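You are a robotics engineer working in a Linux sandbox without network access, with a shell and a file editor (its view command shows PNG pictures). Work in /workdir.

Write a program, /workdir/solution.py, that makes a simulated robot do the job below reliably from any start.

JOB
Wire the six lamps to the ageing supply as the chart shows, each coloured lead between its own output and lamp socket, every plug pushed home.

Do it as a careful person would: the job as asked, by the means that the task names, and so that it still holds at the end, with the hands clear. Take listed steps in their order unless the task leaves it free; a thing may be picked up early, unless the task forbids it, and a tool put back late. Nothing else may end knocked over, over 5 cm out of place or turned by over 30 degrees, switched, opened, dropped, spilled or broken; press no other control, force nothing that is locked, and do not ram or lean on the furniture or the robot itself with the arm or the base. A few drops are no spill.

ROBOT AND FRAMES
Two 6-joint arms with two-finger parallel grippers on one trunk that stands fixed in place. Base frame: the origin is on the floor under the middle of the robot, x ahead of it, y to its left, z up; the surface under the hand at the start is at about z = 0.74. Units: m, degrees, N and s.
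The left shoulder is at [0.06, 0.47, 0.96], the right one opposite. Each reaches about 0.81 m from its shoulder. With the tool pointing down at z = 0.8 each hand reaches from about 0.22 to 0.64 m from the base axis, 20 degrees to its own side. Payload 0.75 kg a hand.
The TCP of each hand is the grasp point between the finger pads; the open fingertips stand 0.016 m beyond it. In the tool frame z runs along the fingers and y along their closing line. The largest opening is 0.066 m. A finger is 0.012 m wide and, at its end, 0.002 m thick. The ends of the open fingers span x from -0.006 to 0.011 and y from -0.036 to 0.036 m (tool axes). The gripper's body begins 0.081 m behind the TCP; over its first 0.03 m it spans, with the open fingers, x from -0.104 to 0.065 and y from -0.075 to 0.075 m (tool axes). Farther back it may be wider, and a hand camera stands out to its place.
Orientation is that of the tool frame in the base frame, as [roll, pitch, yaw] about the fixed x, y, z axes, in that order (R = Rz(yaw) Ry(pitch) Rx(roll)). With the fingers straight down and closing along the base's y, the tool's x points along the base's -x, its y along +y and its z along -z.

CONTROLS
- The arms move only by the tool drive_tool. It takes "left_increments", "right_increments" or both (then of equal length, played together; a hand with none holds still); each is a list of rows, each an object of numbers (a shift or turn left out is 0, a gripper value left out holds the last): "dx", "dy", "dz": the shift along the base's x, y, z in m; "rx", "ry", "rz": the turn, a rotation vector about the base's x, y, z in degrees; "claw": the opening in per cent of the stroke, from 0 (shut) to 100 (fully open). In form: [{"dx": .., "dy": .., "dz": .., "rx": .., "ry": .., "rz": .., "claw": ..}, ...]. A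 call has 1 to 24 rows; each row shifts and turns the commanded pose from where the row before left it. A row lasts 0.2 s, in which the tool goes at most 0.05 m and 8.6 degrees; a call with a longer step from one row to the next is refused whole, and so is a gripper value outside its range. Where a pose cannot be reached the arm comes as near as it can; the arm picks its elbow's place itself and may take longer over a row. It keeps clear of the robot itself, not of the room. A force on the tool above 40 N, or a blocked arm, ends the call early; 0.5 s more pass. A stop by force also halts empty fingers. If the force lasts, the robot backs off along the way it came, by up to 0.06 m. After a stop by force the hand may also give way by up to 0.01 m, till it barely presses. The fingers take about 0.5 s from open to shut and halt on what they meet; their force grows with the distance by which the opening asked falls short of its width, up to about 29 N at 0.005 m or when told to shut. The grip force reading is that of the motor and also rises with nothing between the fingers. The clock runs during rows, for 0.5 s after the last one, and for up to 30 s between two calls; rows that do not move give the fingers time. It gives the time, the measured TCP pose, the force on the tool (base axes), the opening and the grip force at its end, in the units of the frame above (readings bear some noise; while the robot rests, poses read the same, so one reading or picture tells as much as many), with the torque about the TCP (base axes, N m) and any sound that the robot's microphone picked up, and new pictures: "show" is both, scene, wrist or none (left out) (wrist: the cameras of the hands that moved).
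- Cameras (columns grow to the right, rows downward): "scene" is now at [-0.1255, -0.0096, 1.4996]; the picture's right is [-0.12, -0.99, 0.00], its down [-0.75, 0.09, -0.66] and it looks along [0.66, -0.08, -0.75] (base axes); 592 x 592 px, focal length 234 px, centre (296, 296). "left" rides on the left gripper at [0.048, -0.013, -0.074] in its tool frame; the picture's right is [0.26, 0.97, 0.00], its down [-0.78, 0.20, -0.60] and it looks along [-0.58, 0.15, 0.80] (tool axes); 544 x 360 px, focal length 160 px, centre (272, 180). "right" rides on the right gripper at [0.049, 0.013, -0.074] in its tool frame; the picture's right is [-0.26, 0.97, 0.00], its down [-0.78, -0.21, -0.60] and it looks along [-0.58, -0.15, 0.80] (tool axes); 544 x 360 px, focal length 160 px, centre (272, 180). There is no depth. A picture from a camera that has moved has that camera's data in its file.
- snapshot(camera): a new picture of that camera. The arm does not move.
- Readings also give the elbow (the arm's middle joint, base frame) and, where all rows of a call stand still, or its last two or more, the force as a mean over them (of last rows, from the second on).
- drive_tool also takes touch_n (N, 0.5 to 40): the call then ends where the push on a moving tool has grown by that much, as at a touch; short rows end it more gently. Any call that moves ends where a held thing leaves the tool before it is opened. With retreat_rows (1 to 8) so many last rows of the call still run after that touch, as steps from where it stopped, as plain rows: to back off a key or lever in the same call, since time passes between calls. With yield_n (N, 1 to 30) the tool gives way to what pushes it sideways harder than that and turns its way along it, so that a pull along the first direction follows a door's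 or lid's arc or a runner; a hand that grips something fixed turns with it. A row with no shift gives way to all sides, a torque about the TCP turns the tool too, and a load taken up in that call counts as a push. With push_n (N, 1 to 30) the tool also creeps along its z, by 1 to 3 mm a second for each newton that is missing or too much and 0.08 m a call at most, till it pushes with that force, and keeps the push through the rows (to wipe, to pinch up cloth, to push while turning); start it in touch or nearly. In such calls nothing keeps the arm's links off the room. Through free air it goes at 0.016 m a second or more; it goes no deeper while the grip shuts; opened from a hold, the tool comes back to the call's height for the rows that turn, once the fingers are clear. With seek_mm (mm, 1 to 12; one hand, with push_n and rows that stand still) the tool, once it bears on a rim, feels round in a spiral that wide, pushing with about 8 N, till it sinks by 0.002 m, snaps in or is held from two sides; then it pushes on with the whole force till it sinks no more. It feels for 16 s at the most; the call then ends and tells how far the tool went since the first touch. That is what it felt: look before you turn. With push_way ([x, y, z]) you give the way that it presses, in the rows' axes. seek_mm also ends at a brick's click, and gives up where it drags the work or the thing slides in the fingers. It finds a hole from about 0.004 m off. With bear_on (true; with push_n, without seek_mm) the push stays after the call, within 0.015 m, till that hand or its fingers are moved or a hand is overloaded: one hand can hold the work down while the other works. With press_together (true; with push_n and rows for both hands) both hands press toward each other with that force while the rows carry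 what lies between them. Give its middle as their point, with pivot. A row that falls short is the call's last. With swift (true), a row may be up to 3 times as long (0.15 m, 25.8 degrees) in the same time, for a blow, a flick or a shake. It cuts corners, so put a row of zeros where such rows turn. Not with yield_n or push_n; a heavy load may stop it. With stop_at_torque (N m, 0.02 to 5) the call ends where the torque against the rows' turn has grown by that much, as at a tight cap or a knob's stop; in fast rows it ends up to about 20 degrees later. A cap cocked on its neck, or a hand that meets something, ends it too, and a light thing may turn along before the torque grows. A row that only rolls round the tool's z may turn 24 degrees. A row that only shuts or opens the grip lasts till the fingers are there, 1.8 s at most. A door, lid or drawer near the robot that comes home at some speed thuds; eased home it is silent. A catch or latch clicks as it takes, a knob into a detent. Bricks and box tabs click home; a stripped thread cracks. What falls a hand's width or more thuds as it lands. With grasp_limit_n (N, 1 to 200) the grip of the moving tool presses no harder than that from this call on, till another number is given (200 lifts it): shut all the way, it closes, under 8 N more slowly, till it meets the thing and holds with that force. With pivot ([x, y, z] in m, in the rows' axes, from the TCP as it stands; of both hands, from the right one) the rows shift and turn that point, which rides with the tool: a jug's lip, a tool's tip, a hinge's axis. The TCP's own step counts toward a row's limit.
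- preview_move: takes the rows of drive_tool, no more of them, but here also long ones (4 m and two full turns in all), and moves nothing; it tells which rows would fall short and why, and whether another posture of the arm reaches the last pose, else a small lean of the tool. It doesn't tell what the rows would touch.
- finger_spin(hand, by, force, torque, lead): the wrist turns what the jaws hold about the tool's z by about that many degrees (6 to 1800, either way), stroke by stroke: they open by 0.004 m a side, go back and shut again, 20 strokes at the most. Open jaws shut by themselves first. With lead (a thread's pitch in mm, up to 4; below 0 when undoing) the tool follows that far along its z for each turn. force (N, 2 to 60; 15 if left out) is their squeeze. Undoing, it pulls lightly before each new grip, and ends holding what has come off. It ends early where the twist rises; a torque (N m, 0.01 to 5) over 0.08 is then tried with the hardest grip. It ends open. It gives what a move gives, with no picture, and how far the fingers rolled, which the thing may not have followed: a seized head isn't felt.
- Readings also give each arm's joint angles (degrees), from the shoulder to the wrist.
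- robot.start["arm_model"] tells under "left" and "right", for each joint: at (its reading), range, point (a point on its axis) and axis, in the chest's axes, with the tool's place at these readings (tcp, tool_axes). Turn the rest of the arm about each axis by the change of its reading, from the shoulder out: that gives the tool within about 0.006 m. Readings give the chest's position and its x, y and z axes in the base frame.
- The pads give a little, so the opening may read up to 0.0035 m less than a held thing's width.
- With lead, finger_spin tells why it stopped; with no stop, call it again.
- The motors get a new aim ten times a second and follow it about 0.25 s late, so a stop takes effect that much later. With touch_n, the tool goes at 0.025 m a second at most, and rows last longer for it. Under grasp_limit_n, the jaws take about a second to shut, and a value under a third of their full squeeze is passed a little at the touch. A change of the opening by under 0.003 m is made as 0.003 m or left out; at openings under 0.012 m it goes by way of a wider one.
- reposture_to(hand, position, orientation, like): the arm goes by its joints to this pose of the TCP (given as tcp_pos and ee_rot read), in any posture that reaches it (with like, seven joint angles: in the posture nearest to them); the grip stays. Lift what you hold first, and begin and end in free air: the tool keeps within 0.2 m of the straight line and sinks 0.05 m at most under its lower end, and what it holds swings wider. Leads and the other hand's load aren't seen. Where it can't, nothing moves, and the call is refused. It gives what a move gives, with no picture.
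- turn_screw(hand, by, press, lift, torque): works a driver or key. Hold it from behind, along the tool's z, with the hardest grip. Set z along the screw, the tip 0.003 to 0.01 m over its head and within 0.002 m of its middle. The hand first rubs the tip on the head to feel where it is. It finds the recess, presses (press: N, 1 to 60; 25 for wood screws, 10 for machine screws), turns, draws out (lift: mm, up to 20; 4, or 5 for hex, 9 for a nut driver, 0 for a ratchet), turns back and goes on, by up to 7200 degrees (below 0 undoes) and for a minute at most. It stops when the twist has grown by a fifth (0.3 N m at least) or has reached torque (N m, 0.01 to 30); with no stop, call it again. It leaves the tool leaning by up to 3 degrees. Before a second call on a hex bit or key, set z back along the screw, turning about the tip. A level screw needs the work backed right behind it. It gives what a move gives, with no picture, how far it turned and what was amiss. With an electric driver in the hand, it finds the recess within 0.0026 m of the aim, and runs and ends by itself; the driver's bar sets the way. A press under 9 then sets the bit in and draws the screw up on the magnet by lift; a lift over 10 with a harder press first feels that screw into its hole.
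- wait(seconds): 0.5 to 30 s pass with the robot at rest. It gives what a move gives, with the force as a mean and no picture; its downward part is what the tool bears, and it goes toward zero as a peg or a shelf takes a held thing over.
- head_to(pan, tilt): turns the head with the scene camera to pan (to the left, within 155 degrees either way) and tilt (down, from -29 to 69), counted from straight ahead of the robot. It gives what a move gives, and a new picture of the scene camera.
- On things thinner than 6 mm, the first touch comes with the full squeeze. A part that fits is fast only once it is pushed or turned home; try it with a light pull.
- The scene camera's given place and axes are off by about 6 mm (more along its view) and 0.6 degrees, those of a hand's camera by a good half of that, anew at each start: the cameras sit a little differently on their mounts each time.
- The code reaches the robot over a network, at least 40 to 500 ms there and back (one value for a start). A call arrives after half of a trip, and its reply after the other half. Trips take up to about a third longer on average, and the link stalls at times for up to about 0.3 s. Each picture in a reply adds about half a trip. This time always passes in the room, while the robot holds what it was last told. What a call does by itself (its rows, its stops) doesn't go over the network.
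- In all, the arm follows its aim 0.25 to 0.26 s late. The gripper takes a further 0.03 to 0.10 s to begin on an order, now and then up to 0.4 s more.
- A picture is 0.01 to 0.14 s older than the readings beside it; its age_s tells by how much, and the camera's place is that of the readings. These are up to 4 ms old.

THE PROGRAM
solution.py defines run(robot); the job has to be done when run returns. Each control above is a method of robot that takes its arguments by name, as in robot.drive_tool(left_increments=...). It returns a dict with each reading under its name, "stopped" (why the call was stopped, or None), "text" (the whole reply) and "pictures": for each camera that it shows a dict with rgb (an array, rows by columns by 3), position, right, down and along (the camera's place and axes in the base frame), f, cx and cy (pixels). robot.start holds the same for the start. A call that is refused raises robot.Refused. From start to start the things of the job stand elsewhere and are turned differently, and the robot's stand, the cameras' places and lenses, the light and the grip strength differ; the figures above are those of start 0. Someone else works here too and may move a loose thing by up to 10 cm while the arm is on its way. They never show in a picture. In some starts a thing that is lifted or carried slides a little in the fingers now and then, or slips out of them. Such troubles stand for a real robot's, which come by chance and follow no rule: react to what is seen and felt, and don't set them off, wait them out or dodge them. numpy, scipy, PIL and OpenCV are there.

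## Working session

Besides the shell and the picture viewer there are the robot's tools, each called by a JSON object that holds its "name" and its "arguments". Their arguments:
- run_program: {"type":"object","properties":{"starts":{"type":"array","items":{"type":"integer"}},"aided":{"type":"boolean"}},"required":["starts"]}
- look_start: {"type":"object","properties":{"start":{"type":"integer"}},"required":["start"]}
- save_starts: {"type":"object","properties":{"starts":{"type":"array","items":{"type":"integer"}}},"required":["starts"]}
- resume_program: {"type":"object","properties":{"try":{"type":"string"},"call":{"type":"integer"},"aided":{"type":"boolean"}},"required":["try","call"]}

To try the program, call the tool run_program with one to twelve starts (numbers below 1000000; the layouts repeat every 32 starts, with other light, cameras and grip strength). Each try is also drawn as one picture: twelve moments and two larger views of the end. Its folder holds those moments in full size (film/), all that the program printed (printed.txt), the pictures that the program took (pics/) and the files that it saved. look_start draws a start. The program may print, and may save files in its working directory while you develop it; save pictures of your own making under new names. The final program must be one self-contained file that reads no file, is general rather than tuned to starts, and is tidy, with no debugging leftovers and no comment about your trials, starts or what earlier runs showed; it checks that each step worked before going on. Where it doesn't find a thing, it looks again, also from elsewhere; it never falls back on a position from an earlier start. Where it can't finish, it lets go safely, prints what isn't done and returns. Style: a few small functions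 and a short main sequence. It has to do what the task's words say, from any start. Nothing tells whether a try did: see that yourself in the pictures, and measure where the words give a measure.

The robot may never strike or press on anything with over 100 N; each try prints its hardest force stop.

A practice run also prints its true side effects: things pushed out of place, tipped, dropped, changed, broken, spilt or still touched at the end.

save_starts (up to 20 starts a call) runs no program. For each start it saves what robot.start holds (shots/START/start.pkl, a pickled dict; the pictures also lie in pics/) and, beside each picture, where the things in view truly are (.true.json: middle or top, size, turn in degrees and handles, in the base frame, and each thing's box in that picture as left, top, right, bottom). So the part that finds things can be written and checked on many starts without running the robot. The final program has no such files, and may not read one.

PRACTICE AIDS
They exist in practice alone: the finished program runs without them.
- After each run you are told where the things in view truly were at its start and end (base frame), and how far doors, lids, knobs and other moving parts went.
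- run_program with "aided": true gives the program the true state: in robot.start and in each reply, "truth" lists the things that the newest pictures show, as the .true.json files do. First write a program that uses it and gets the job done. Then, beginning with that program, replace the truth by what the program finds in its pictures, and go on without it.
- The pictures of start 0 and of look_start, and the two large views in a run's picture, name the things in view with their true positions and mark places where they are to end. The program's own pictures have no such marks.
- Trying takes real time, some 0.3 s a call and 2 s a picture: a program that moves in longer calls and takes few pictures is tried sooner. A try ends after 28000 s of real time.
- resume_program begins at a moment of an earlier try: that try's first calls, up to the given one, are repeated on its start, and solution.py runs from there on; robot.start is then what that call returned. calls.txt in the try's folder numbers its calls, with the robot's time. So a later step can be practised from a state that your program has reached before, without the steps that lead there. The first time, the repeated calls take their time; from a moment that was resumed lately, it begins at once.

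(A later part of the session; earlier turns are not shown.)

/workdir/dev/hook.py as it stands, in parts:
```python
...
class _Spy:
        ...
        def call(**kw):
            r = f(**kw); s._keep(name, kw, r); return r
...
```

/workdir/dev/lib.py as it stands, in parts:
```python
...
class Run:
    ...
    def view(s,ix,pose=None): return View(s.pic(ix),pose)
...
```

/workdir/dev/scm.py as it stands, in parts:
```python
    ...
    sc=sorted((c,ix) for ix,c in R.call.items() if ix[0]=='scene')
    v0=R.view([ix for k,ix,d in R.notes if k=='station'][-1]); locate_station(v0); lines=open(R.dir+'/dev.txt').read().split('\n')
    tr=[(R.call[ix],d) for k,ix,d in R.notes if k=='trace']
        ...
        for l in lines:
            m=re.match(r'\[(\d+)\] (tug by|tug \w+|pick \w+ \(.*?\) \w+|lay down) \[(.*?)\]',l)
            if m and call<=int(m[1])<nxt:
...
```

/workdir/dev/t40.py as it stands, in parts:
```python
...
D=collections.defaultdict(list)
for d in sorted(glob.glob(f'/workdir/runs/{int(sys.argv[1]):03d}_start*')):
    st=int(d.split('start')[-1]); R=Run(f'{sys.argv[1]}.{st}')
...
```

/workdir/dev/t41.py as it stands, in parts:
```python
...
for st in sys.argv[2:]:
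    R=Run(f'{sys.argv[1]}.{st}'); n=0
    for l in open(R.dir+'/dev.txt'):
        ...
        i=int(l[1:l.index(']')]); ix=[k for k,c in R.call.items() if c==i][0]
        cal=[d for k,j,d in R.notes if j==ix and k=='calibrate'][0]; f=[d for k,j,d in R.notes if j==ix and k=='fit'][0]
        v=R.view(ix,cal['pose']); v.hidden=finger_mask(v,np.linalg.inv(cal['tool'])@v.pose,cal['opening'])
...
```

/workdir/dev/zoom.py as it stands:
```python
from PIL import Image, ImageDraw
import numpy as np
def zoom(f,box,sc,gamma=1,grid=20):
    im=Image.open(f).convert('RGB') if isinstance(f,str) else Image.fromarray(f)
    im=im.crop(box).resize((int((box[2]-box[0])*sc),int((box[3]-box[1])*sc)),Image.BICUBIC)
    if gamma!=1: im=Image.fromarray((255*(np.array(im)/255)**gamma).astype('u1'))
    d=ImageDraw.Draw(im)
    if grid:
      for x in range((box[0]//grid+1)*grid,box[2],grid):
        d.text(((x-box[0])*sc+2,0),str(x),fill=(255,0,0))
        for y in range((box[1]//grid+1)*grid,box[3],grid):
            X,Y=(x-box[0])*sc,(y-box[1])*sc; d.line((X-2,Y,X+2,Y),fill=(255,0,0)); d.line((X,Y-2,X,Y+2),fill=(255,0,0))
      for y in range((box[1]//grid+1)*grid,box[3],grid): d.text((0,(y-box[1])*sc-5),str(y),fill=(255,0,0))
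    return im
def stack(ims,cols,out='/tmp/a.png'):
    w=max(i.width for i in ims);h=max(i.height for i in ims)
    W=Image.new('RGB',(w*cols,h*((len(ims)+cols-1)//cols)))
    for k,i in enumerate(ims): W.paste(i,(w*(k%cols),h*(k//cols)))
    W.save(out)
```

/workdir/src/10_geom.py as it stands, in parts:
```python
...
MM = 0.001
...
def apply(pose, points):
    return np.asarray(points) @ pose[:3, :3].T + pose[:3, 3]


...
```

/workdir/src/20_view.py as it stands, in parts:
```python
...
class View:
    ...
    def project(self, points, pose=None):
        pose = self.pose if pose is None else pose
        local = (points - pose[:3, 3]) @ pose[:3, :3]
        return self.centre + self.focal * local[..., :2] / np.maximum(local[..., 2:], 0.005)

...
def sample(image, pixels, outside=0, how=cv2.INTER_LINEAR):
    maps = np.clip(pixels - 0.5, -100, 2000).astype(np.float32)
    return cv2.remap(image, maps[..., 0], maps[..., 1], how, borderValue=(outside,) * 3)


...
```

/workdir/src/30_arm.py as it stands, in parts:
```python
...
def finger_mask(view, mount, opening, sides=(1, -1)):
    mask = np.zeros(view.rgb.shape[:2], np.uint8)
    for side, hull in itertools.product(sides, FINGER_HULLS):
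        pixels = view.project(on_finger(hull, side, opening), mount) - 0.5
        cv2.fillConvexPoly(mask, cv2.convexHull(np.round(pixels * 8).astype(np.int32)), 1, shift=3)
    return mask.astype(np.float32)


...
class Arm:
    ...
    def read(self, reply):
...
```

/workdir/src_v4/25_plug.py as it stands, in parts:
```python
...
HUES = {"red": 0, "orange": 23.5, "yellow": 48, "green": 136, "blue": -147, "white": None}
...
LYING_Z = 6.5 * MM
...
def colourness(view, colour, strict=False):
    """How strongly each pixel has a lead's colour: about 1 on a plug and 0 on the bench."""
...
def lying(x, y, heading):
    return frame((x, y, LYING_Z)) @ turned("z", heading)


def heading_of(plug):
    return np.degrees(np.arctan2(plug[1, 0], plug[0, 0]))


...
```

View /tmp/a.png

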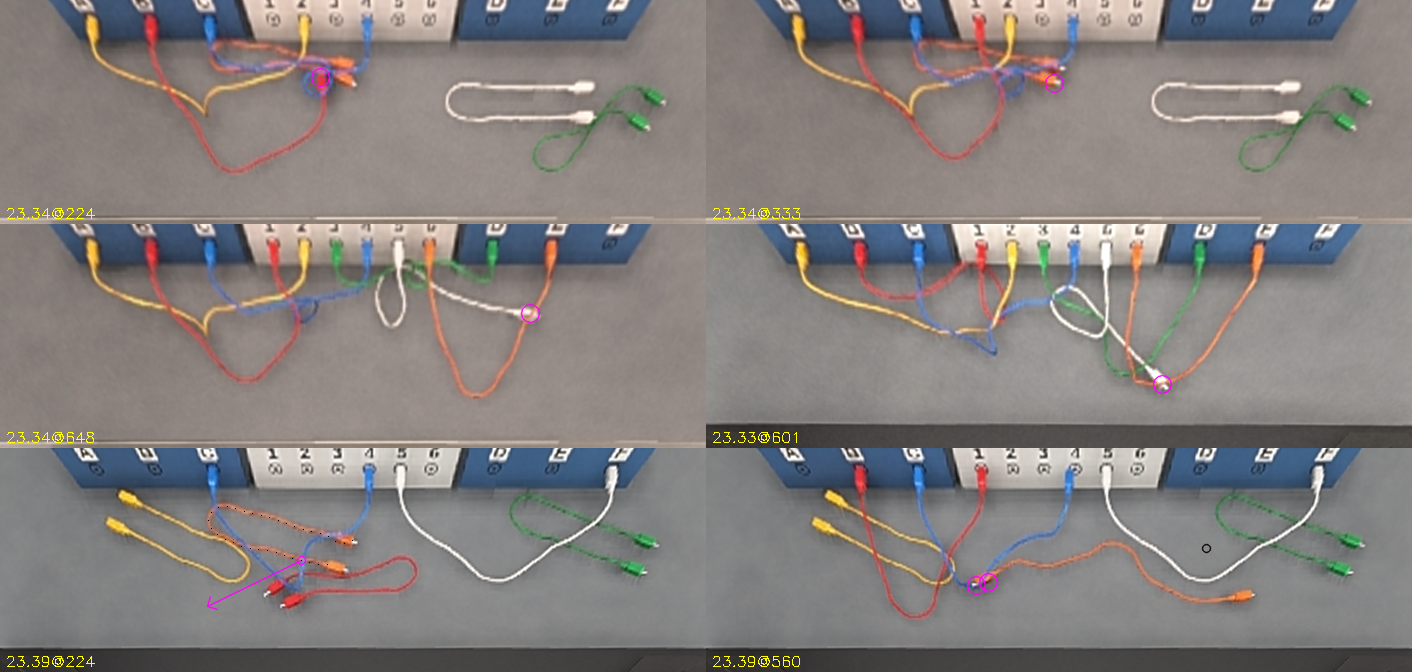

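```bash
cd /workdir/dev; cat > t42.py <<'EOF'
from lib import *
import re
def arch(views,colour,plug):
    pts=MM*np.array([[(x,y,h) for x in range(-26,-3,2) for y in range(-6,7,3)] for h in range(16,46,2)])
    P=apply(lying(*plug[:2,3],heading_of(plug)),pts)-[0,0,LYING_Z]
    best=0
    for c in HUES:
        a=np.min([sample(colourness(v,c,strict=True)*(1-v.hidden),v.project(P)) for v in views],0)
        n=(a>0.45).sum()
        if n>best: best=n; who=(c,int(16+2*(a>0.45).sum(1).argmax()))
    return best,(who if best else '')
for d in sorted(glob.glob(f'/workdir/runs/{int(sys.argv[1]):03d}_start*')):
    st=int(d.split('start')[-1]); R=Run(f'{sys.argv[1]}.{st}'); L=open(d+'/dev.txt').read().split('\n'); n0=0
    for j,l in enumerate(L):
        if ' high ' not in l: continue
        i=int(l[1:l.index(']')]); vs=[]
        for c in (i-2,i):
            ix=[k for k,cc in R.call.items() if cc==c][0]; cal=[x for k,jj,x in R.notes if jj==ix and k=='calibrate'][0]
            v=R.view(ix,cal['pose']); v.hidden=finger_mask(v,np.linalg.inv(cal['tool'])@v.pose,cal['opening']); vs.append(v)
        f=[x for k,jj,x in R.notes if jj==ix and k=='fit']; col=f[0]['colour']
        s,who=arch(vs,col,f[0]['start'])
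        ev=[]
        for m in L[j:]:
            if '=====' in m or 'found' in m: break
            if 'TROUBLE' in m: ev.append(m.split('TROUBLE')[1][:30])
            if 'lay down' in m: ev.append('lay')
            if 'touch' in m: ev.append('miss')
            end=int(m[1:m.index(']')]) if m else i
            if 'seated' in m: break
        ev+=[f'POP+{k-i}' for k in range(i,end+1) if 'pop' in R.log[k][2].get('heard','')]
        if s>2 or any('POP' in e or 'way' in e or 'slip' in e for e in ev): print(st,i,col,s,who,ev)
        else: n0+=1
    print(st,'clean',n0)
EOF
(python3 t42.py 22 > /tmp/o1 & python3 t42.py 23 > /tmp/o2; wait); grep -v clean /tmp/o1 /tmp/o2 -h | sort -k4,4nr | tr -d "'"; grep -h clean /tmp/o1 /tmp/o2 | awk '{s+=$3} END {print s}'
```

```text
8 536 yellow 550 (white, 38) []
28 323 orange 411 (orange, 16) []
27 273 red 393 (red, 16) []
47 106 red 379 (white, 44) []
17 372 blue 358 (blue, 16) [lay]
43 447 yellow 318 (yellow, 16) []
31 430 yellow 282 (yellow, 16) []
16 633 yellow 280 (yellow, 16) []
5 407 white 280 (white, 16) []
3 1457 yellow 276 (yellow, 16) []
9 515 red 274 (red, 16) []
9 1487 yellow 271 (yellow, 16) []
9 108 orange 267 (orange, 16) [lay]
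20 348 yellow 266 (yellow, 16) [lay]
43 425 yellow 264 (yellow, 16) [lay]
32 348 orange 258 (orange, 16) []
16 197 red 255 (red, 16) [" something is in the fingers "]
9 30 red 255 (red, 16) []
9 838 blue 251 (blue, 16) []
3 1126 red 248 (red, 16) [miss, miss, miss, lay]
5 484 yellow 248 (yellow, 16) []
22 176 red 247 (red, 16) []
9 172 orange 246 (orange, 16) []
22 216 orange 243 (orange, 16) []
20 149 orange 242 (orange, 16) []
47 30 orange 241 (orange, 16) []
8 153 red 241 (red, 16) []
32 130 yellow 238 (yellow, 16) []
44 259 red 238 (red, 16) []
3 873 red 235 (red, 16) []
31 604 yellow 235 (yellow, 16) []
38 506 yellow 235 (yellow, 16) [lay]
27 255 red 232 (red, 16) [" something is in the fingers "]
5 29 red 232 (red, 16) []
42 193 orange 231 (orange, 16) []
16 275 red 229 (red, 16) []
32 285 orange 229 (orange, 16) []
20 449 white 226 (white, 16) []
45 249 red 225 (red, 16) [miss]
38 107 orange 224 (orange, 16) []
45 1530 green 224 (green, 16) []
16 211 red 223 (red, 16) []
3 718 yellow 221 (yellow, 16) [POP+9]
43 68 blue 221 (blue, 16) []
28 595 yellow 220 (yellow, 16) [" something is in the fingers "]
33 111 orange 219 (orange, 16) []
39 603 orange 219 (orange, 16) []
42 69 red 219 (red, 16) []
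9 1438 blue 219 (blue, 16) []
32 30 red 218 (red, 16) [lay]
31 717 blue 217 (blue, 16) []
16 73 blue 216 (blue, 16) []
28 68 red 215 (red, 16) []
45 337 orange 214 (orange, 16) []
45 525 yellow 213 (yellow, 16) []
22 453 yellow 211 (yellow, 16) [miss]
32 169 yellow 211 (yellow, 16) []
9 710 green 211 (green, 16) [miss]
20 188 green 210 (green, 16) []
20 67 red 210 (red, 16) []
45 313 orange 210 (orange, 16) [lay]
31 67 orange 209 (orange, 16) []
5 147 orange 209 (orange, 16) []
28 671 yellow 208 (yellow, 16) []
3 1389 blue 208 (blue, 16) []
34 433 orange 208 (orange, 16) []
31 346 blue 207 (blue, 16) []
31 387 blue 207 (blue, 16) []
44 563 yellow 207 (yellow, 16) []
9 212 blue 207 (blue, 16) []
9 69 red 207 (red, 16) []
16 407 green 206 (green, 16) []
27 591 white 206 (white, 16) []
32 91 red 206 (red, 16) []
45 136 orange 206 (orange, 16) [ the fingers hold 0 mm]
16 571 yellow 204 (yellow, 16) []
33 301 red 204 (red, 16) []
36 397 green 204 (green, 16) []
16 33 blue 203 (white, 44) []
28 557 yellow 203 (yellow, 16) []
29 762 yellow 203 (yellow, 16) []
27 143 orange 202 (orange, 16) []
34 723 white 202 (white, 16) []
36 375 green 202 (green, 16) [lay]
39 646 orange 202 (orange, 16) []
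9 252 blue 202 (blue, 16) []
33 380 yellow 201 (yellow, 16) []
47 229 green 201 (green, 16) []
32 505 white 200 (white, 16) []
33 71 blue 200 (blue, 16) []
34 352 orange 200 (orange, 16) [lay]
22 285 orange 199 (orange, 16) []
20 225 green 198 (green, 16) []
3 1218 red 198 (red, 16) []
32 427 blue 198 (blue, 16) []
43 377 orange 198 (orange, 16) []
44 601 yellow 198 (yellow, 16) []
16 316 orange 197 (orange, 16) [POP+9]
44 196 red 197 (red, 16) []
45 188 red 197 (red, 16) [lay]
45 628 green 197 (green, 16) []
5 446 yellow 197 (yellow, 16) []
8 232 blue 197 (blue, 16) []
3 1044 red 196 (red, 16) [miss, miss, lay]
43 314 orange 196 (orange, 16) []
8 54 orange 196 (orange, 16) [lay]
16 533 orange 195 (orange, 16) []
32 246 green 195 (green, 16) []
32 389 blue 195 (blue, 16) []
45 434 red 195 (red, 16) []
46 299 blue 195 (blue, 16) []
47 270 blue 195 (blue, 16) []
20 305 blue 194 (blue, 16) []
47 351 yellow 194 (yellow, 16) []
9 130 orange 194 (orange, 16) []
29 190 red 193 (red, 16) []
45 503 yellow 193 (yellow, 16) [lay]
43 274 green 192 (green, 16) []
45 72 blue 192 (blue, 16) [lay]
5 186 blue 192 (blue, 16) []
17 188 orange 191 (orange, 16) []
34 495 orange 191 (orange, 16) []
42 475 yellow 191 (yellow, 16) []
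16 773 white 190 (white, 16) []
33 149 orange 190 (orange, 16) []
33 339 red 190 (red, 16) []
38 146 orange 190 (orange, 16) []
38 463 yellow 190 (yellow, 16) []
38 68 red 190 (red, 16) []
29 411 orange 189 (orange, 16) [POP+9]
46 155 orange 189 (orange, 16) [lay]
47 310 blue 189 (blue, 16) []
44 400 blue 188 (blue, 16) []
45 586 yellow 188 (yellow, 16) []
46 51 red 188 (red, 16) []
47 453 white 188 (white, 16) []
8 474 yellow 188 (yellow, 16) []
16 672 white 187 (white, 16) []
29 722 orange 187 (orange, 16) []
33 420 yellow 187 (yellow, 16) []
36 787 yellow 187 (yellow, 16) []
38 420 green 187 (green, 16) []
46 557 yellow 187 (yellow, 16) []
9 333 green 187 (green, 16) []
20 267 blue 186 (blue, 16) []
31 106 white 186 (white, 16) []
47 146 orange 186 (orange, 16) []
8 272 blue 186 (blue, 16) []
33 190 green 185 (green, 16) []
38 527 yellow 185 (yellow, 16) []
43 146 blue 185 (blue, 16) []
45 93 blue 185 (blue, 16) []
46 257 blue 185 (blue, 16) []
5 224 blue 185 (blue, 16) []
17 148 white 184 (white, 16) []
22 138 red 184 (red, 16) []
34 533 green 184 (green, 16) []
38 226 blue 184 (blue, 16) []
43 209 green 184 (green, 16) [miss]
31 266 green 183 (green, 16) []
36 234 blue 183 (blue, 16) []
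36 273 blue 183 (blue, 16) [miss]
38 187 blue 183 (blue, 16) []
39 766 yellow 183 (yellow, 16) []
42 151 blue 183 (blue, 16) []
43 186 orange 183 (orange, 16) [lay]
44 352 orange 183 (orange, 16) []
44 73 green 183 (green, 16) []
8 115 orange 183 (orange, 16) []
34 110 yellow 182 (yellow, 16) []
36 32 red 182 (red, 16) []
8 354 green 182 (green, 16) []
27 216 orange 181 (orange, 16) []
29 684 orange 181 (orange, 16) []
33 262 green 181 (green, 16) []
39 426 red 181 (red, 16) []
45 1197 orange 181 (orange, 16) []
17 500 green 180 (green, 16) []
5 68 red 180 (red, 16) []
16 116 green 179 (green, 16) []
42 30 red 179 (red, 16) []
46 217 orange 179 (orange, 16) []
8 314 green 179 (green, 16) []
3 68 blue 178 (blue, 16) []
32 51 red 178 (red, 16) []
38 265 green 178 (green, 16) []
39 892 blue 178 (blue, 16) []
39 92 white 178 (white, 16) []
28 229 blue 177 (blue, 16) []
34 149 blue 177 (blue, 16) []
34 229 red 177 (red, 16) [POP+11]
34 391 blue 177 (blue, 16) []
34 572 green 177 (green, 16) []
36 132 orange 177 (orange, 16) [lay]
17 228 orange 176 (orange, 16) []
17 541 yellow 176 (yellow, 16) []
28 712 yellow 176 (yellow, 16) []
36 497 white 176 (white, 18) []
42 396 white 176 (white, 16) []
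43 108 red 176 (red, 16) []
3 329 red 175 (red, 16) []
42 436 yellow 175 (yellow, 16) []
44 440 blue 175 (blue, 16) []
46 596 yellow 175 (yellow, 16) []
22 326 blue 174 (blue, 16) []
22 365 blue 174 (blue, 16) []
3 611 yellow 174 (yellow, 16) []
34 30 yellow 174 (yellow, 16) []
39 499 red 174 (red, 16) [miss]
39 828 yellow 174 (yellow, 16) []
33 30 blue 173 (blue, 16) []
34 188 red 173 (red, 16) []
36 153 orange 173 (orange, 16) []
39 685 green 173 (green, 16) []
45 667 green 173 (green, 16) []
46 339 green 173 (green, 16) []
22 32 green 172 (green, 16) []
3 29 blue 172 (blue, 16) []
36 539 white 172 (white, 16) [miss, lay]
8 76 orange 172 (orange, 16) []
17 458 green 171 (green, 16) []
27 30 blue 171 (blue, 16) []
27 436 yellow 171 (yellow, 16) []
29 147 red 170 (red, 16) []
29 254 green 170 (green, 16) [miss]
31 147 orange 170 (orange, 16) []
36 117 orange 170 (orange, 16) [ the fingers hold 0 mm]
39 134 blue 170 (blue, 16) []
45 210 red 170 (red, 16) []
46 114 red 170 (red, 16) []
47 390 yellow 170 (yellow, 16) [miss]
5 265 green 170 (green, 16) []
20 110 orange 169 (orange, 16) []
27 352 green 169 (green, 16) []
34 297 blue 169 (blue, 16) []
17 417 blue 168 (blue, 16) []
27 393 green 168 (green, 16) []
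28 391 orange 168 (orange, 16) []
36 748 yellow 168 (yellow, 16) []
38 30 red 168 (red, 16) []
39 1191 blue 168 (blue, 16) []
39 286 blue 168 (blue, 16) []
46 30 red 168 (red, 16) [lay]
3 288 orange 167 (orange, 16) []
34 70 blue 167 (blue, 16) []
42 111 blue 167 (blue, 16) []
43 30 red 167 (red, 16) []
44 479 white 167 (white, 16) []
47 187 green 167 (green, 16) []
27 102 blue 166 (blue, 16) []
29 68 blue 166 (blue, 16) []
3 193 orange 166 (orange, 16) []
36 627 white 166 (white, 16) [miss, lay]
44 661 orange 166 (orange, 16) []
46 176 orange 166 (orange, 16) []
33 557 white 165 (white, 16) [ there is no spot for the whit]
47 494 white 165 (white, 16) []
47 68 red 165 (red, 16) []
17 283 blue 164 (blue, 16) []
28 191 blue 164 (blue, 16) []
38 304 green 164 (green, 16) [miss, miss, miss, miss, lay]
9 880 yellow 164 (yellow, 16) [ there is no spot for the yell]
3 480 green 163 (green, 16) []
31 227 red 163 (red, 16) []
42 234 orange 163 (orange, 16) []
9 294 green 163 (green, 16) []
22 71 green 162 (green, 16) []
29 317 blue 162 (blue, 16) []
36 191 orange 162 (orange, 16) []
36 336 green 162 (green, 16) []
32 466 white 161 (white, 16) []
22 598 white 160 (white, 16) []
36 481 white 159 (white, 16) [" something is in the fingers "]
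44 524 white 159 (white, 16) []
20 29 red 158 (red, 16) []
31 304 green 158 (green, 16) []
33 607 white 158 (white, 16) []
36 77 red 158 (red, 16) []
43 901 red 158 (red, 16) []
17 30 red 157 (red, 16) []
3 1345 blue 157 (blue, 16) [miss, lay]
39 176 blue 157 (blue, 16) []
22 117 orange 156 (orange, 16) [lay]
22 413 yellow 156 (yellow, 16) []
31 29 white 156 (white, 16) []
9 636 green 156 (green, 16) [" something is in the fingers "]
29 495 green 155 (green, 16) []
32 207 green 155 (green, 16) []
39 30 white 155 (white, 16) [miss]
39 725 green 155 (green, 16) []
17 640 yellow 154 (yellow, 16) []
42 313 green 154 (green, 16) []
8 192 red 154 (red, 16) []
43 487 yellow 153 (yellow, 16) []
44 30 green 153 (green, 16) []
45 777 white 153 (white, 16) []
22 556 white 152 (white, 16) []
9 1020 yellow 152 (yellow, 16) [POP+9]
16 156 green 151 (green, 16) []
33 459 white 151 (white, 16) [miss]
38 618 white 151 (white, 16) []
17 268 blue 150 (blue, 16) [" something is in the fingers "]
46 378 green 150 (green, 16) []
29 107 white 149 (white, 16) []
43 636 white 149 (white, 16) []
34 613 white 148 (white, 16) []
42 274 green 147 (green, 16) []
29 29 green 146 (green, 16) []
45 1632 white 146 (white, 16) []
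5 304 green 146 (green, 16) []
20 489 white 145 (white, 16) []
33 746 orange 145 (orange, 16) []
20 407 yellow 144 (yellow, 16) []
27 311 red 143 (red, 16) []
17 68 white 142 (white, 16) []
3 521 green 142 (green, 16) [miss]
28 109 green 141 (green, 16) []
29 803 yellow 140 (yellow, 16) []
45 32 blue 140 (blue, 16) []
3 110 white 139 (white, 16) []
3 148 white 138 (white, 18) []
34 763 orange 138 (orange, 16) []
27 550 yellow 137 (yellow, 16) []
42 356 white 137 (white, 16) []
8 30 red 137 (red, 16) [lay]
34 653 white 135 (white, 16) [ the white plug has slipped ou, POP+9]
45 151 orange 135 (orange, 16) [" something is in the fingers "]
43 528 white 134 (white, 18) []
46 422 white 133 (white, 16) [miss, miss]
29 621 white 132 (white, 16) [" something is in the fingers "]
3 1266 yellow 132 (yellow, 16) [ there is no spot for the yell]
5 345 white 131 (white, 16) []
8 397 white 130 (white, 16) []
29 647 white 129 (white, 16) []
39 568 orange 129 (orange, 16) [lay,  stopped in row 19 (right hand, POP+9]
28 150 green 128 (green, 16) []
29 595 white 127 (white, 16) [" something is in the fingers "]
38 565 white 127 (white, 16) []
20 369 yellow 124 (yellow, 16) []
16 712 white 123 (white, 22) [miss, lay]
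9 962 white 122 (white, 16) []
17 108 red 121 (red, 16) []
9 898 white 121 (white, 20) []
28 29 red 119 (red, 16) []
16 490 orange 117 (orange, 16) []
29 357 white 117 (white, 16) []
27 762 white 116 (white, 20) []
3 450 red 116 (red, 16) [lay]
5 107 orange 112 (orange, 16) []
9 375 white 111 (white, 16) [lay]
27 694 white 110 (white, 16) []
34 338 orange 109 (orange, 16) [" something is in the fingers "]
17 678 yellow 104 (yellow, 16) []
31 187 red 103 (red, 16) []
28 431 white 96 (white, 16) [miss]
39 330 orange 96 (orange, 16) [lay, POP+6]
46 516 white 96 (white, 18) []
3 852 yellow 84 (yellow, 16) [lay]
28 516 white 78 (white, 16) []
8 435 white 72 (white, 16) []
36 848 white 7 (white, 16) []
0
```

```bash
cd /workdir && wc -l src/*.py && cat src/10_geom.py src/20_view.py src/25_plug.py
```

```text
   88 src/10_geom.py
  192 src/20_view.py
  121 src/25_plug.py
   64 src/27_chart.py
  309 src/30_arm.py
   94 src/40_cell.py
  166 src/50_see.py
   77 src/60_grip.py
  184 src/70_handle.py
  127 src/80_tug.py
  118 src/90_job.py
 1540 total
"""Wire six lamps to the ageing supply.

All places are in the station's frame: the origin lies on the bench under the middle of the
supply's front, x points into the supply, y to the left and z up. Lengths are in metres.
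"""
import contextlib
import functools
import itertools

import cv2
import numpy as np
from scipy.ndimage import gaussian_filter1d
from scipy.optimize import linear_sum_assignment
from scipy.spatial.transform import Rotation

MM = 0.001
BENCH_Z = 0.74
OPENING = 24 * MM
CABLE_Z = 2.5 * MM
SOCKET_Z = 40 * MM
SOCKET_Y = dict(zip("123456ABCDEF", MM * np.array(
    [125, 75, 25, -25, -75, -125, 414.4, 320.2, 226.1, -226.1, -320.2, -414.4])))


class Trouble(Exception):
    """A step did not work; the caller may look again and retry."""


# ---------------------------------------------------------------- geometry

def rotation(vector):
    return cv2.Rodrigues(np.array(vector, float))[0]


def rotvec(matrix):
    return Rotation.from_matrix(matrix).as_rotvec()


def frame(place=(0, 0, 0), turn=np.eye(3)):
    pose = np.eye(4)
    pose[:3, :3], pose[:3, 3] = turn, place
    return pose


def turned(axis, degrees):
    return frame(turn=rotation(np.eye(3)["xyz".index(axis)] * np.radians(degrees)))


def apply(pose, points):
    return np.asarray(points) @ pose[:3, :3].T + pose[:3, 3]


def nudged(pose, step):
    """The pose shifted by step[:3] and turned about its own origin by step[3:]."""
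    return frame(pose[:3, 3] + step[:3], rotation(step[3:]) @ pose[:3, :3])


def gap(pose, goal):
    """The step that nudges pose onto goal."""
    return np.r_[goal[:3, 3] - pose[:3, 3], rotvec(goal[:3, :3] @ pose[:3, :3].T)]


def shifted(pose, x=0.0, y=0.0, z=0.0):
    return frame((x, y, z)) @ pose


def slopes(function, size):
    """Numerical derivative at zero, with the argument's index last."""
    base = function(np.zeros(size))
    return np.stack([(function(step) - base) / 1e-5 for step in 1e-5 * np.eye(size)], -1)


def spread(shift, turn, about=np.eye(4)):
    """Covariance of a pose from its deviations in mm and degrees along the axes of about."""
    carry = np.kron(np.eye(2), about[:3, :3])
    carry[:3, 3:] = np.cross(about[:3, 3], about[:3, :3].T).T
    return carry @ np.diag(np.r_[np.ones(3) * shift * MM, np.radians(np.ones(3) * turn)] ** 2) @ carry.T


def unit(vectors):
    return vectors / (np.linalg.norm(vectors, axis=-1, keepdims=True) + 1e-12)


def tool_pose(place, heading=0.0, tilt=0.0, lean=0.0):
    """Fingers down, tilted towards the heading and leant about it."""
    return (frame(place) @ turned("z", heading) @ turned("x", lean) @ turned("y", -tilt)
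            @ frame(turn=np.diag([-1.0, 1.0, -1.0])))


# ---------------------------------------------------------------- pictures

class View:
    """A picture and the pose of its camera."""

    def __init__(self, picture, pose=None):
        self.rgb = picture["rgb"].astype(np.float32)
        self.focal = picture["f"]
        self.centre = np.array([picture["cx"], picture["cy"]])
        axes = np.array([picture["right"], picture["down"], picture["along"]]).T
        self.stated = frame(picture["position"], Rotation.from_matrix(axes).as_matrix())
        self.pose = self.stated if pose is None else pose
        self.hidden = np.zeros(self.rgb.shape[:2], np.float32)

    def project(self, points, pose=None):
        pose = self.pose if pose is None else pose
        local = (points - pose[:3, 3]) @ pose[:3, :3]
        return self.centre + self.focal * local[..., :2] / np.maximum(local[..., 2:], 0.005)

    def clear(self, pixels):
        """Which pixels lie in the picture and beside the fingers."""
        return sample(self.hidden, pixels[None], outside=1)[0] < 0.01


def sample(image, pixels, outside=0, how=cv2.INTER_LINEAR):
    maps = np.clip(pixels - 0.5, -100, 2000).astype(np.float32)
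    return cv2.remap(image, maps[..., 0], maps[..., 1], how, borderValue=(outside,) * 3)


def edge_normals(view, points, outward):
    """Pixels of edge points and the edges' normals there; outward is (tangent, side)."""
    pixels = view.project(points)
    tangent = unit(view.project(points + 1e-4 * outward[0]) - pixels)
    normal = tangent[:, ::-1] * [-1, 1]
    side = view.project(points + 1e-4 * outward[1]) - pixels
    return pixels, normal * np.sign((normal * side).sum(1))[:, None]


def find_edges(image, pixels, normals, reach, kind="rise"):
    """Search along the normals for a "rise" in brightness, for any "change", or for a dark "line".

    Returns the pixels found and the strength there, 0 where there is no peak."""
    steps = np.arange(-reach - 3, reach + 3.01, 0.25)
    path = pixels[:, None] + normals[:, None] * steps[:, None]
    beside = normals[:, None, ::-1] * [-0.8, 0.8]
    profile = sum(sample(image, path + k * beside, how=cv2.INTER_CUBIC) for k in (-1, 0, 1)) / 3
    if kind == "line":
        response = 24 * gaussian_filter1d(profile, 3.5, axis=1, order=2)
    else:
        response = 4 * gaussian_filter1d(profile, 2.5, axis=1, order=1)
    if kind == "change":
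        response = np.abs(response)
    left, mid, right = response[:, 11:-13], response[:, 12:-12], response[:, 13:-11]
    steps = steps[12:-12]
    peaks = np.where((mid > left) & (mid >= right), mid, 0)
    best = (peaks * np.exp(-0.5 * (steps / reach) ** 2)).argmax(1)
    at = np.arange(len(pixels)), best
    bend = np.minimum(left[at] - 2 * mid[at] + right[at], -1e-6)
    offset = steps[best] + 0.125 * np.clip((left[at] - right[at]) / bend, -1, 1)
    return pixels + normals * offset[:, None], peaks[at]


def robust_step(misses, slope, offset, covariance, scale, noise=0.5):
    """Least squares on pixel misses with outliers damped and a prior centred on -offset."""
    prior = np.linalg.inv(covariance)
    step = np.zeros(len(prior))
    for _ in range(8):
        weight = 1 / (1 + ((misses + slope @ step) / scale) ** 2) ** 2 / noise ** 2
        information = slope.T @ (slope * weight[:, None]) + prior
        step = -np.linalg.solve(information, slope.T @ (weight * misses) + prior @ offset)
    return step, np.linalg.inv(information)


# ---------------------------------------------------------------- the station's front

def front_edges():
    """Edge points on the front: place, way towards the brighter side, and whether on a ring."""
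    rows = []

    def line(a, b, bright, count, x=0.0):
        for t in (np.arange(count) + 0.5) / count:
            rows.append((x, *(np.array(a) * (1 - t) + np.array(b) * t), 0, *bright, 0))

    def label(y0, y1, z0, z1, inward, count):
        line((y0 + 3, z0), (y1 - 3, z0), (0, inward), count, -0.4)
        line((y0 + 3, z1), (y1 - 3, z1), (0, -inward), count, -0.4)
        line((y0, z0 + 3), (y0, z1 - 3), (inward, 0), 4, -0.4)
        line((y1, z0 + 3), (y1, z1 - 3), (-inward, 0), 4, -0.4)

    for name, y in SOCKET_Y.items():
        for angle in np.arange(20) * np.pi / 10:
            c, s = np.cos(angle), np.sin(angle)
            rows.append((0, y / MM + 9.3 * c, SOCKET_Z / MM + 9.3 * s, 0, c, s, 1))
        if name.isalpha():
            label(y / MM - 13.35, y / MM + 13.35, 55.75, 82.45, 1, 4)
    label(-29.5, 139.6, 84.85, 97.5, -1, 24)
    label(-129.45, -80.6, 84.5, 97.7, -1, 6)
    line((-158, 3), (158, 3), (0, 1), 40)
    for side in (1, -1):
        line((185 * side, 1.9), (456 * side, 1.9), (0, -1), 32)
        line((461.2 * side, 10), (461.2 * side, 82), (side, 0), 8)
    rows = np.array(rows)
    return rows[:, :3] * MM, rows[:, 3:6], rows[:, 6] > 0


FRONT_POINTS, FRONT_SIDES, FRONT_RINGS = front_edges()


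def fit_front(view, covariance, centre, reaches, use=True):
    """Refine view.pose on the front's edges. Returns its covariance, and for each
    edge point whether it should show and whether it was found."""
    tangents = np.cross(FRONT_SIDES, [1, 0, 0])
    for reach in reaches:
        pixels, normals = edge_normals(view, FRONT_POINTS, (tangents, FRONT_SIDES))
        steps, rises = find_edges(view.rgb[..., 0].copy(), pixels, normals, reach)
        lines, depths = find_edges(view.rgb[..., 2].copy(), pixels, normals, reach, "line")
        found = np.where(FRONT_RINGS[:, None], lines, steps)
        shows = use & view.clear(pixels + 2 * normals) & view.clear(pixels - 2 * normals)
        seen = shows & (np.where(FRONT_RINGS, depths, rises) > 5)

        def misses(step):
            return ((view.project(FRONT_POINTS, nudged(view.pose, step)) - found) * normals).sum(1)

        step, left = robust_step(misses(np.zeros(6))[seen], slopes(misses, 6)[seen],
                                 gap(centre, view.pose), covariance, reach / 3, noise=1.0)
        view.pose = nudged(view.pose, step)
    return left, shows, seen & (np.abs(misses(np.zeros(6))) < 0.7)


def find_rings(view):
    """Pixels of the socket rings, and whether each lies on a blue rack."""
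    y, z = np.meshgrid(np.arange(-0.54, 0.54, MM), np.arange(-0.03, 0.11, MM))
    pixels = view.project(np.stack([0 * y, y, z], -1))
    front = sample(view.rgb, pixels, how=cv2.INTER_CUBIC)
    r = np.hypot(*np.mgrid[-13:14, -13:14]).astype(np.float32)
    score = np.max([cv2.matchTemplate(
        front[..., 2], -np.maximum(np.exp(-(r - size) ** 2 / 4), 1.3 * np.exp(-r ** 2 / 11.5)),
        cv2.TM_CCOEFF_NORMED) for size in (8.3, 9.3, 10.4)], 0)
    peaks = tuple(np.argwhere((score > 0.55) & (score == cv2.dilate(score, np.ones((21, 21))))).T + 13)
    colour = cv2.blur(front, (21, 21))[peaks]
    return pixels[peaks], colour[:, 2] > 1.35 * colour[:, 0]


def match_rings(view, covariance):
    """Set view.pose roughly by the pairing of rings with sockets that explains most of them."""
    rings, blue = find_rings(view)
    sockets = np.array([(0, y, SOCKET_Z) for y in SOCKET_Y.values()])
    pixels = view.project(sockets)
    slope = slopes(lambda step: view.project(sockets, nudged(view.pose, step)), 6)
    prior = np.linalg.inv(covariance)
    pairs = [(i, k) for i in range(len(rings)) for k in range(12)
             if blue[i] == (k > 5) and np.linalg.norm(rings[i] - pixels[k]) < 80]
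    best = (0, np.zeros(6))
    for chosen in itertools.combinations(pairs, 2):
        if chosen[0][0] == chosen[1][0] or chosen[0][1] == chosen[1][1]:
            continue
        for within in (12, 6, 4):
            a = np.vstack([slope[k] for _, k in chosen])
            b = np.concatenate([rings[i] - pixels[k] for i, k in chosen])
            step = np.linalg.solve(a.T @ a + prior, a.T @ b)
            moved = pixels + slope @ step
            chosen = [(i, k) for i, k in pairs if np.linalg.norm(rings[i] - moved[k]) < within] or chosen
        best = max(best, (len(chosen) - 0.1 * step @ prior @ step, step), key=lambda b: b[0])
    view.pose = nudged(view.pose, best[1])


def locate_station(view):
    """The station's pose in the base frame; sets the scene view's pose in its frame."""
    red, _, blue = np.moveaxis(cv2.GaussianBlur(view.rgb, (0, 0), 0.8), -1, 0)
    blueness = np.clip((blue - red) / (blue + red + 10) * 5 - 0.5, 0, 1)
    rack = np.linspace(0.19, 0.45, 12)
    probes = [(0, side * y, z, weight) for side in (1, -1) for y, z, weight in
              [(y, 0.01, 1) for y in rack] + [(y, -0.012, -1) for y in rack] +
              [(y, z, w) for y, w in ((0.155, -1), (0.19, 1), (0.45, 1), (0.475, -1)) for z in (0.02, 0.04, 0.06)]]
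    probes = np.array(probes)
    x, y = (a.ravel() for a in np.meshgrid(np.arange(0.4, 0.72, 0.005), np.arange(-0.25, 0.25, 0.005)))
    places = np.c_[x, y, 0 * x + BENCH_Z]
    options = []
    for yaw in np.arange(-12, 12.1, 1.0):
        points = places[:, None] + apply(turned("z", yaw), probes[:, :3])
        score = sample(blueness, view.project(points, view.stated)) @ probes[:, 3]
        options.append((score.max() - 0.05 * abs(yaw), tuple(places[score.argmax()]), yaw))
    score, place, yaw = max(options)
    if score < 15:
        raise Trouble("the lamp racks were not found")
    station = frame(place) @ turned("z", yaw)
    view.pose = np.linalg.inv(station) @ view.stated
    fit_front(view, spread((15, 15, 5), (0.6, 0.6, 1.5)), view.pose,
              (2, 2, 1.5, 1.5, 1), ~FRONT_RINGS)
    return station


# ---------------------------------------------------------------- plugs

HUES = {"red": 0, "orange": 23.5, "yellow": 48, "green": 136, "blue": -147, "white": None}
PIN = 10 * MM
LYING_Z = 6.5 * MM
PLUG_WIDTHS = (10 * MM, 18.5 * MM)  # openings that can mean a held plug
PLUG_PARTS = [  # body and cone; the pin starts at the origin and runs along x
    MM * np.array([(x, u * a, v * b) for x, half, cut in ((0, 4.65, 1.2), (-1.75, 6.4, 2), (-25.4, 6.4, 2), (-27.2, 4.65, 1.2))
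                   for u in (1, -1) for v in (1, -1) for a, b in ((half, half - cut), (half - cut, half))]),
    MM * np.array([(x, r * np.cos(a), r * np.sin(a)) for x, r in ((-27.2, 4.9), (-37.1, 3))
                   for a in (np.arange(8) + 0.5) * np.pi / 4])]
PLUG_PROBES = np.array(  # along the plug, across the line of sight (mm), weight
    [(x, y, 1 / 9) for x in (-5, -13, -21) for y in (-3.5, 0, 3.5)] + [(x, 0, 0.1) for x in (-32, -41, -48)] +
    [(x, y, -1 / 10) for x in (-5, -13, -21) for y in (-12, 12)] + [(-43, y, -0.15) for y in (-8, 8)] +
    [(x, y, -0.15) for x, y in ((11, -4), (11, 4), (16, 0), (21, 0))])


@functools.lru_cache(maxsize=32)
def colourness(view, colour, strict=False):
    """How strongly each pixel has a lead's colour: about 1 on a plug and 0 on the bench."""
    x, y = np.meshgrid(np.arange(-0.26, 0, 0.005), np.arange(-0.55, 0.55, 0.005))
    bench = sample(view.rgb, view.project(np.stack([x, y, 0 * x], -1))).reshape(-1, 3)
    bench = bench[bench.min(1) > 60]
    rgb = view.rgb / (np.median(bench, 0) if len(bench) > 20 else 130)
    red, green, blue = np.moveaxis(rgb, -1, 0)
    chroma = red - (green + blue) / 2 + 0.866j * (green - blue)
    if HUES[colour] is None:
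        amount = (rgb.mean(-1) - 1.05) / 0.6 - np.abs(chroma)
    else:
        chroma = chroma * np.exp(-1j * np.radians(HUES[colour])) / (0.7 if colour == "green" else 1)
        width = np.radians(13 if 0 <= HUES[colour] < 60 else 30)
        amount = chroma.real * (np.exp(-(np.angle(chroma) / width) ** 4) if strict else 1)
    return (np.clip(amount, 0, 1) if strict else amount).astype(np.float32)


def lying(x, y, heading):
    return frame((x, y, LYING_Z)) @ turned("z", heading)


def heading_of(plug):
    return np.degrees(np.arctan2(plug[1, 0], plug[0, 0]))


def pitch_of(plug):
    return -np.degrees(np.arcsin(plug[2, 0]))


def middle_of(plug):
    return apply(plug, (-13 * MM, 0, 0))


def search_plugs(view, colour, count=4):
    """Likely poses of plugs that lie on the bench, each with a score, the best first."""
    amount = colourness(view, colour, strict=True) * (1 - view.hidden)
    x, y = np.meshgrid(np.arange(-0.31, -0.004, 2 * MM), np.arange(-0.62, 0.62, 2 * MM))
    places = np.stack([x, y, 0 * x + LYING_Z], -1)
    thick = cv2.blur(sample(amount, view.project(places)), (5, 5))
    places = places[thick > max(0.3, np.sort(thick.ravel())[-3000])]
    if not len(places):
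        return []
    scores, headings = [], np.arange(-180, 180, 7.5)
    for heading in headings:
        axis = turned("z", heading)[:3, 0]
        across = unit(np.cross(places - view.pose[:3, 3], axis))
        probes = places[:, None] + MM * ((PLUG_PROBES[:, :1] + 13) * axis + PLUG_PROBES[:, 1:2] * across[:, None])
        scores.append(sample(amount, view.project(probes)) @ PLUG_PROBES[:, 2])
    best, headings = np.max(scores, 0), headings[np.argmax(scores, 0)]
    found = []
    while len(found) < count and best.max() > 0.3:
        k = best.argmax()
        plug = lying(*places[k, :2], headings[k]) @ frame((13 * MM, 0, 0))
        found.append((best[k], plug))
        along, beside, _ = apply(np.linalg.inv(plug), places).T
        best[(np.abs(along + 20 * MM) < 30 * MM) & (np.abs(beside) < 11 * MM)] = 0
    return found


def plug_outline(view, plug):
    """Points on a plug's outline, in its own frame, and the inward normals in the picture."""
    corners = [view.project(apply(plug, part)).astype(np.float32) for part in PLUG_PARTS]
    hulls = [cv2.convexHull(pixels, returnPoints=False)[:, 0] for pixels in corners]
    points, normals = [np.zeros((0, 3))], [np.zeros((0, 2))]
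    for k, (part, pixels, hull) in enumerate(zip(PLUG_PARTS, corners, hulls)):
        other = corners[1 - k][hulls[1 - k]]
        for a, b in zip(hull, np.roll(hull, -1)):
            edge = pixels[b] - pixels[a]
            normal = unit(edge[::-1] * [1, -1])
            count = min(round(np.linalg.norm(edge) / 1.5), 40)
            for t in (np.arange(count) + 0.5) / max(count, 1):
                if cv2.pointPolygonTest(other, (pixels[a] + t * edge).tolist(), True) < -1.5:
                    points.append([part[a] + t * (part[b] - part[a])])
                    normals.append([normal * np.sign(normal @ (pixels.mean(0) - pixels[a]))])
    return np.vstack(points), np.vstack(normals)


def fit_plug(view, colour, plug, covariance, reaches=(4, 3, 2, 1.5)):
    """Refine a plug's pose on its outline; the covariance is in the plug's own axes.

    Returns the pose and the share of the visible outline that was found."""
    amount, start = 100 * colourness(view, colour), plug
    kind = "change" if colour == "white" and plug[2, 3] > 0.02 else "rise"
    glow = 0.5 if colour == "white" else 0.25  # pixels by which blur widens a bright thing
    for reach in reaches:
        points, normals = plug_outline(view, plug)
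        pixels = view.project(apply(plug, points))
        shows = view.clear(pixels - 2 * normals) & view.clear(pixels) if len(points) else np.zeros(0, bool)
        if shows.sum() < 15:
            return plug, 0.0
        found, rises = find_edges(amount, pixels, normals, reach, kind)
        seen = shows & (rises > 8)

        def misses(step):
            return ((view.project(apply(plug @ nudged(np.eye(4), step), points)) - found) * normals).sum(1) - glow

        step, _ = robust_step(misses(np.zeros(6))[seen], slopes(misses, 6)[seen],
                              gap(np.eye(4), np.linalg.inv(start) @ plug), covariance, reach / 2.5)
        plug = plug @ nudged(np.eye(4), step)
    share = (seen & (np.abs(misses(np.zeros(6))) < 0.8)).sum() / shows.sum()
    note("fit", dict(colour=colour, pose=view.pose, plug=plug, start=start, share=share, ))  #DEV
    return plug, share
```

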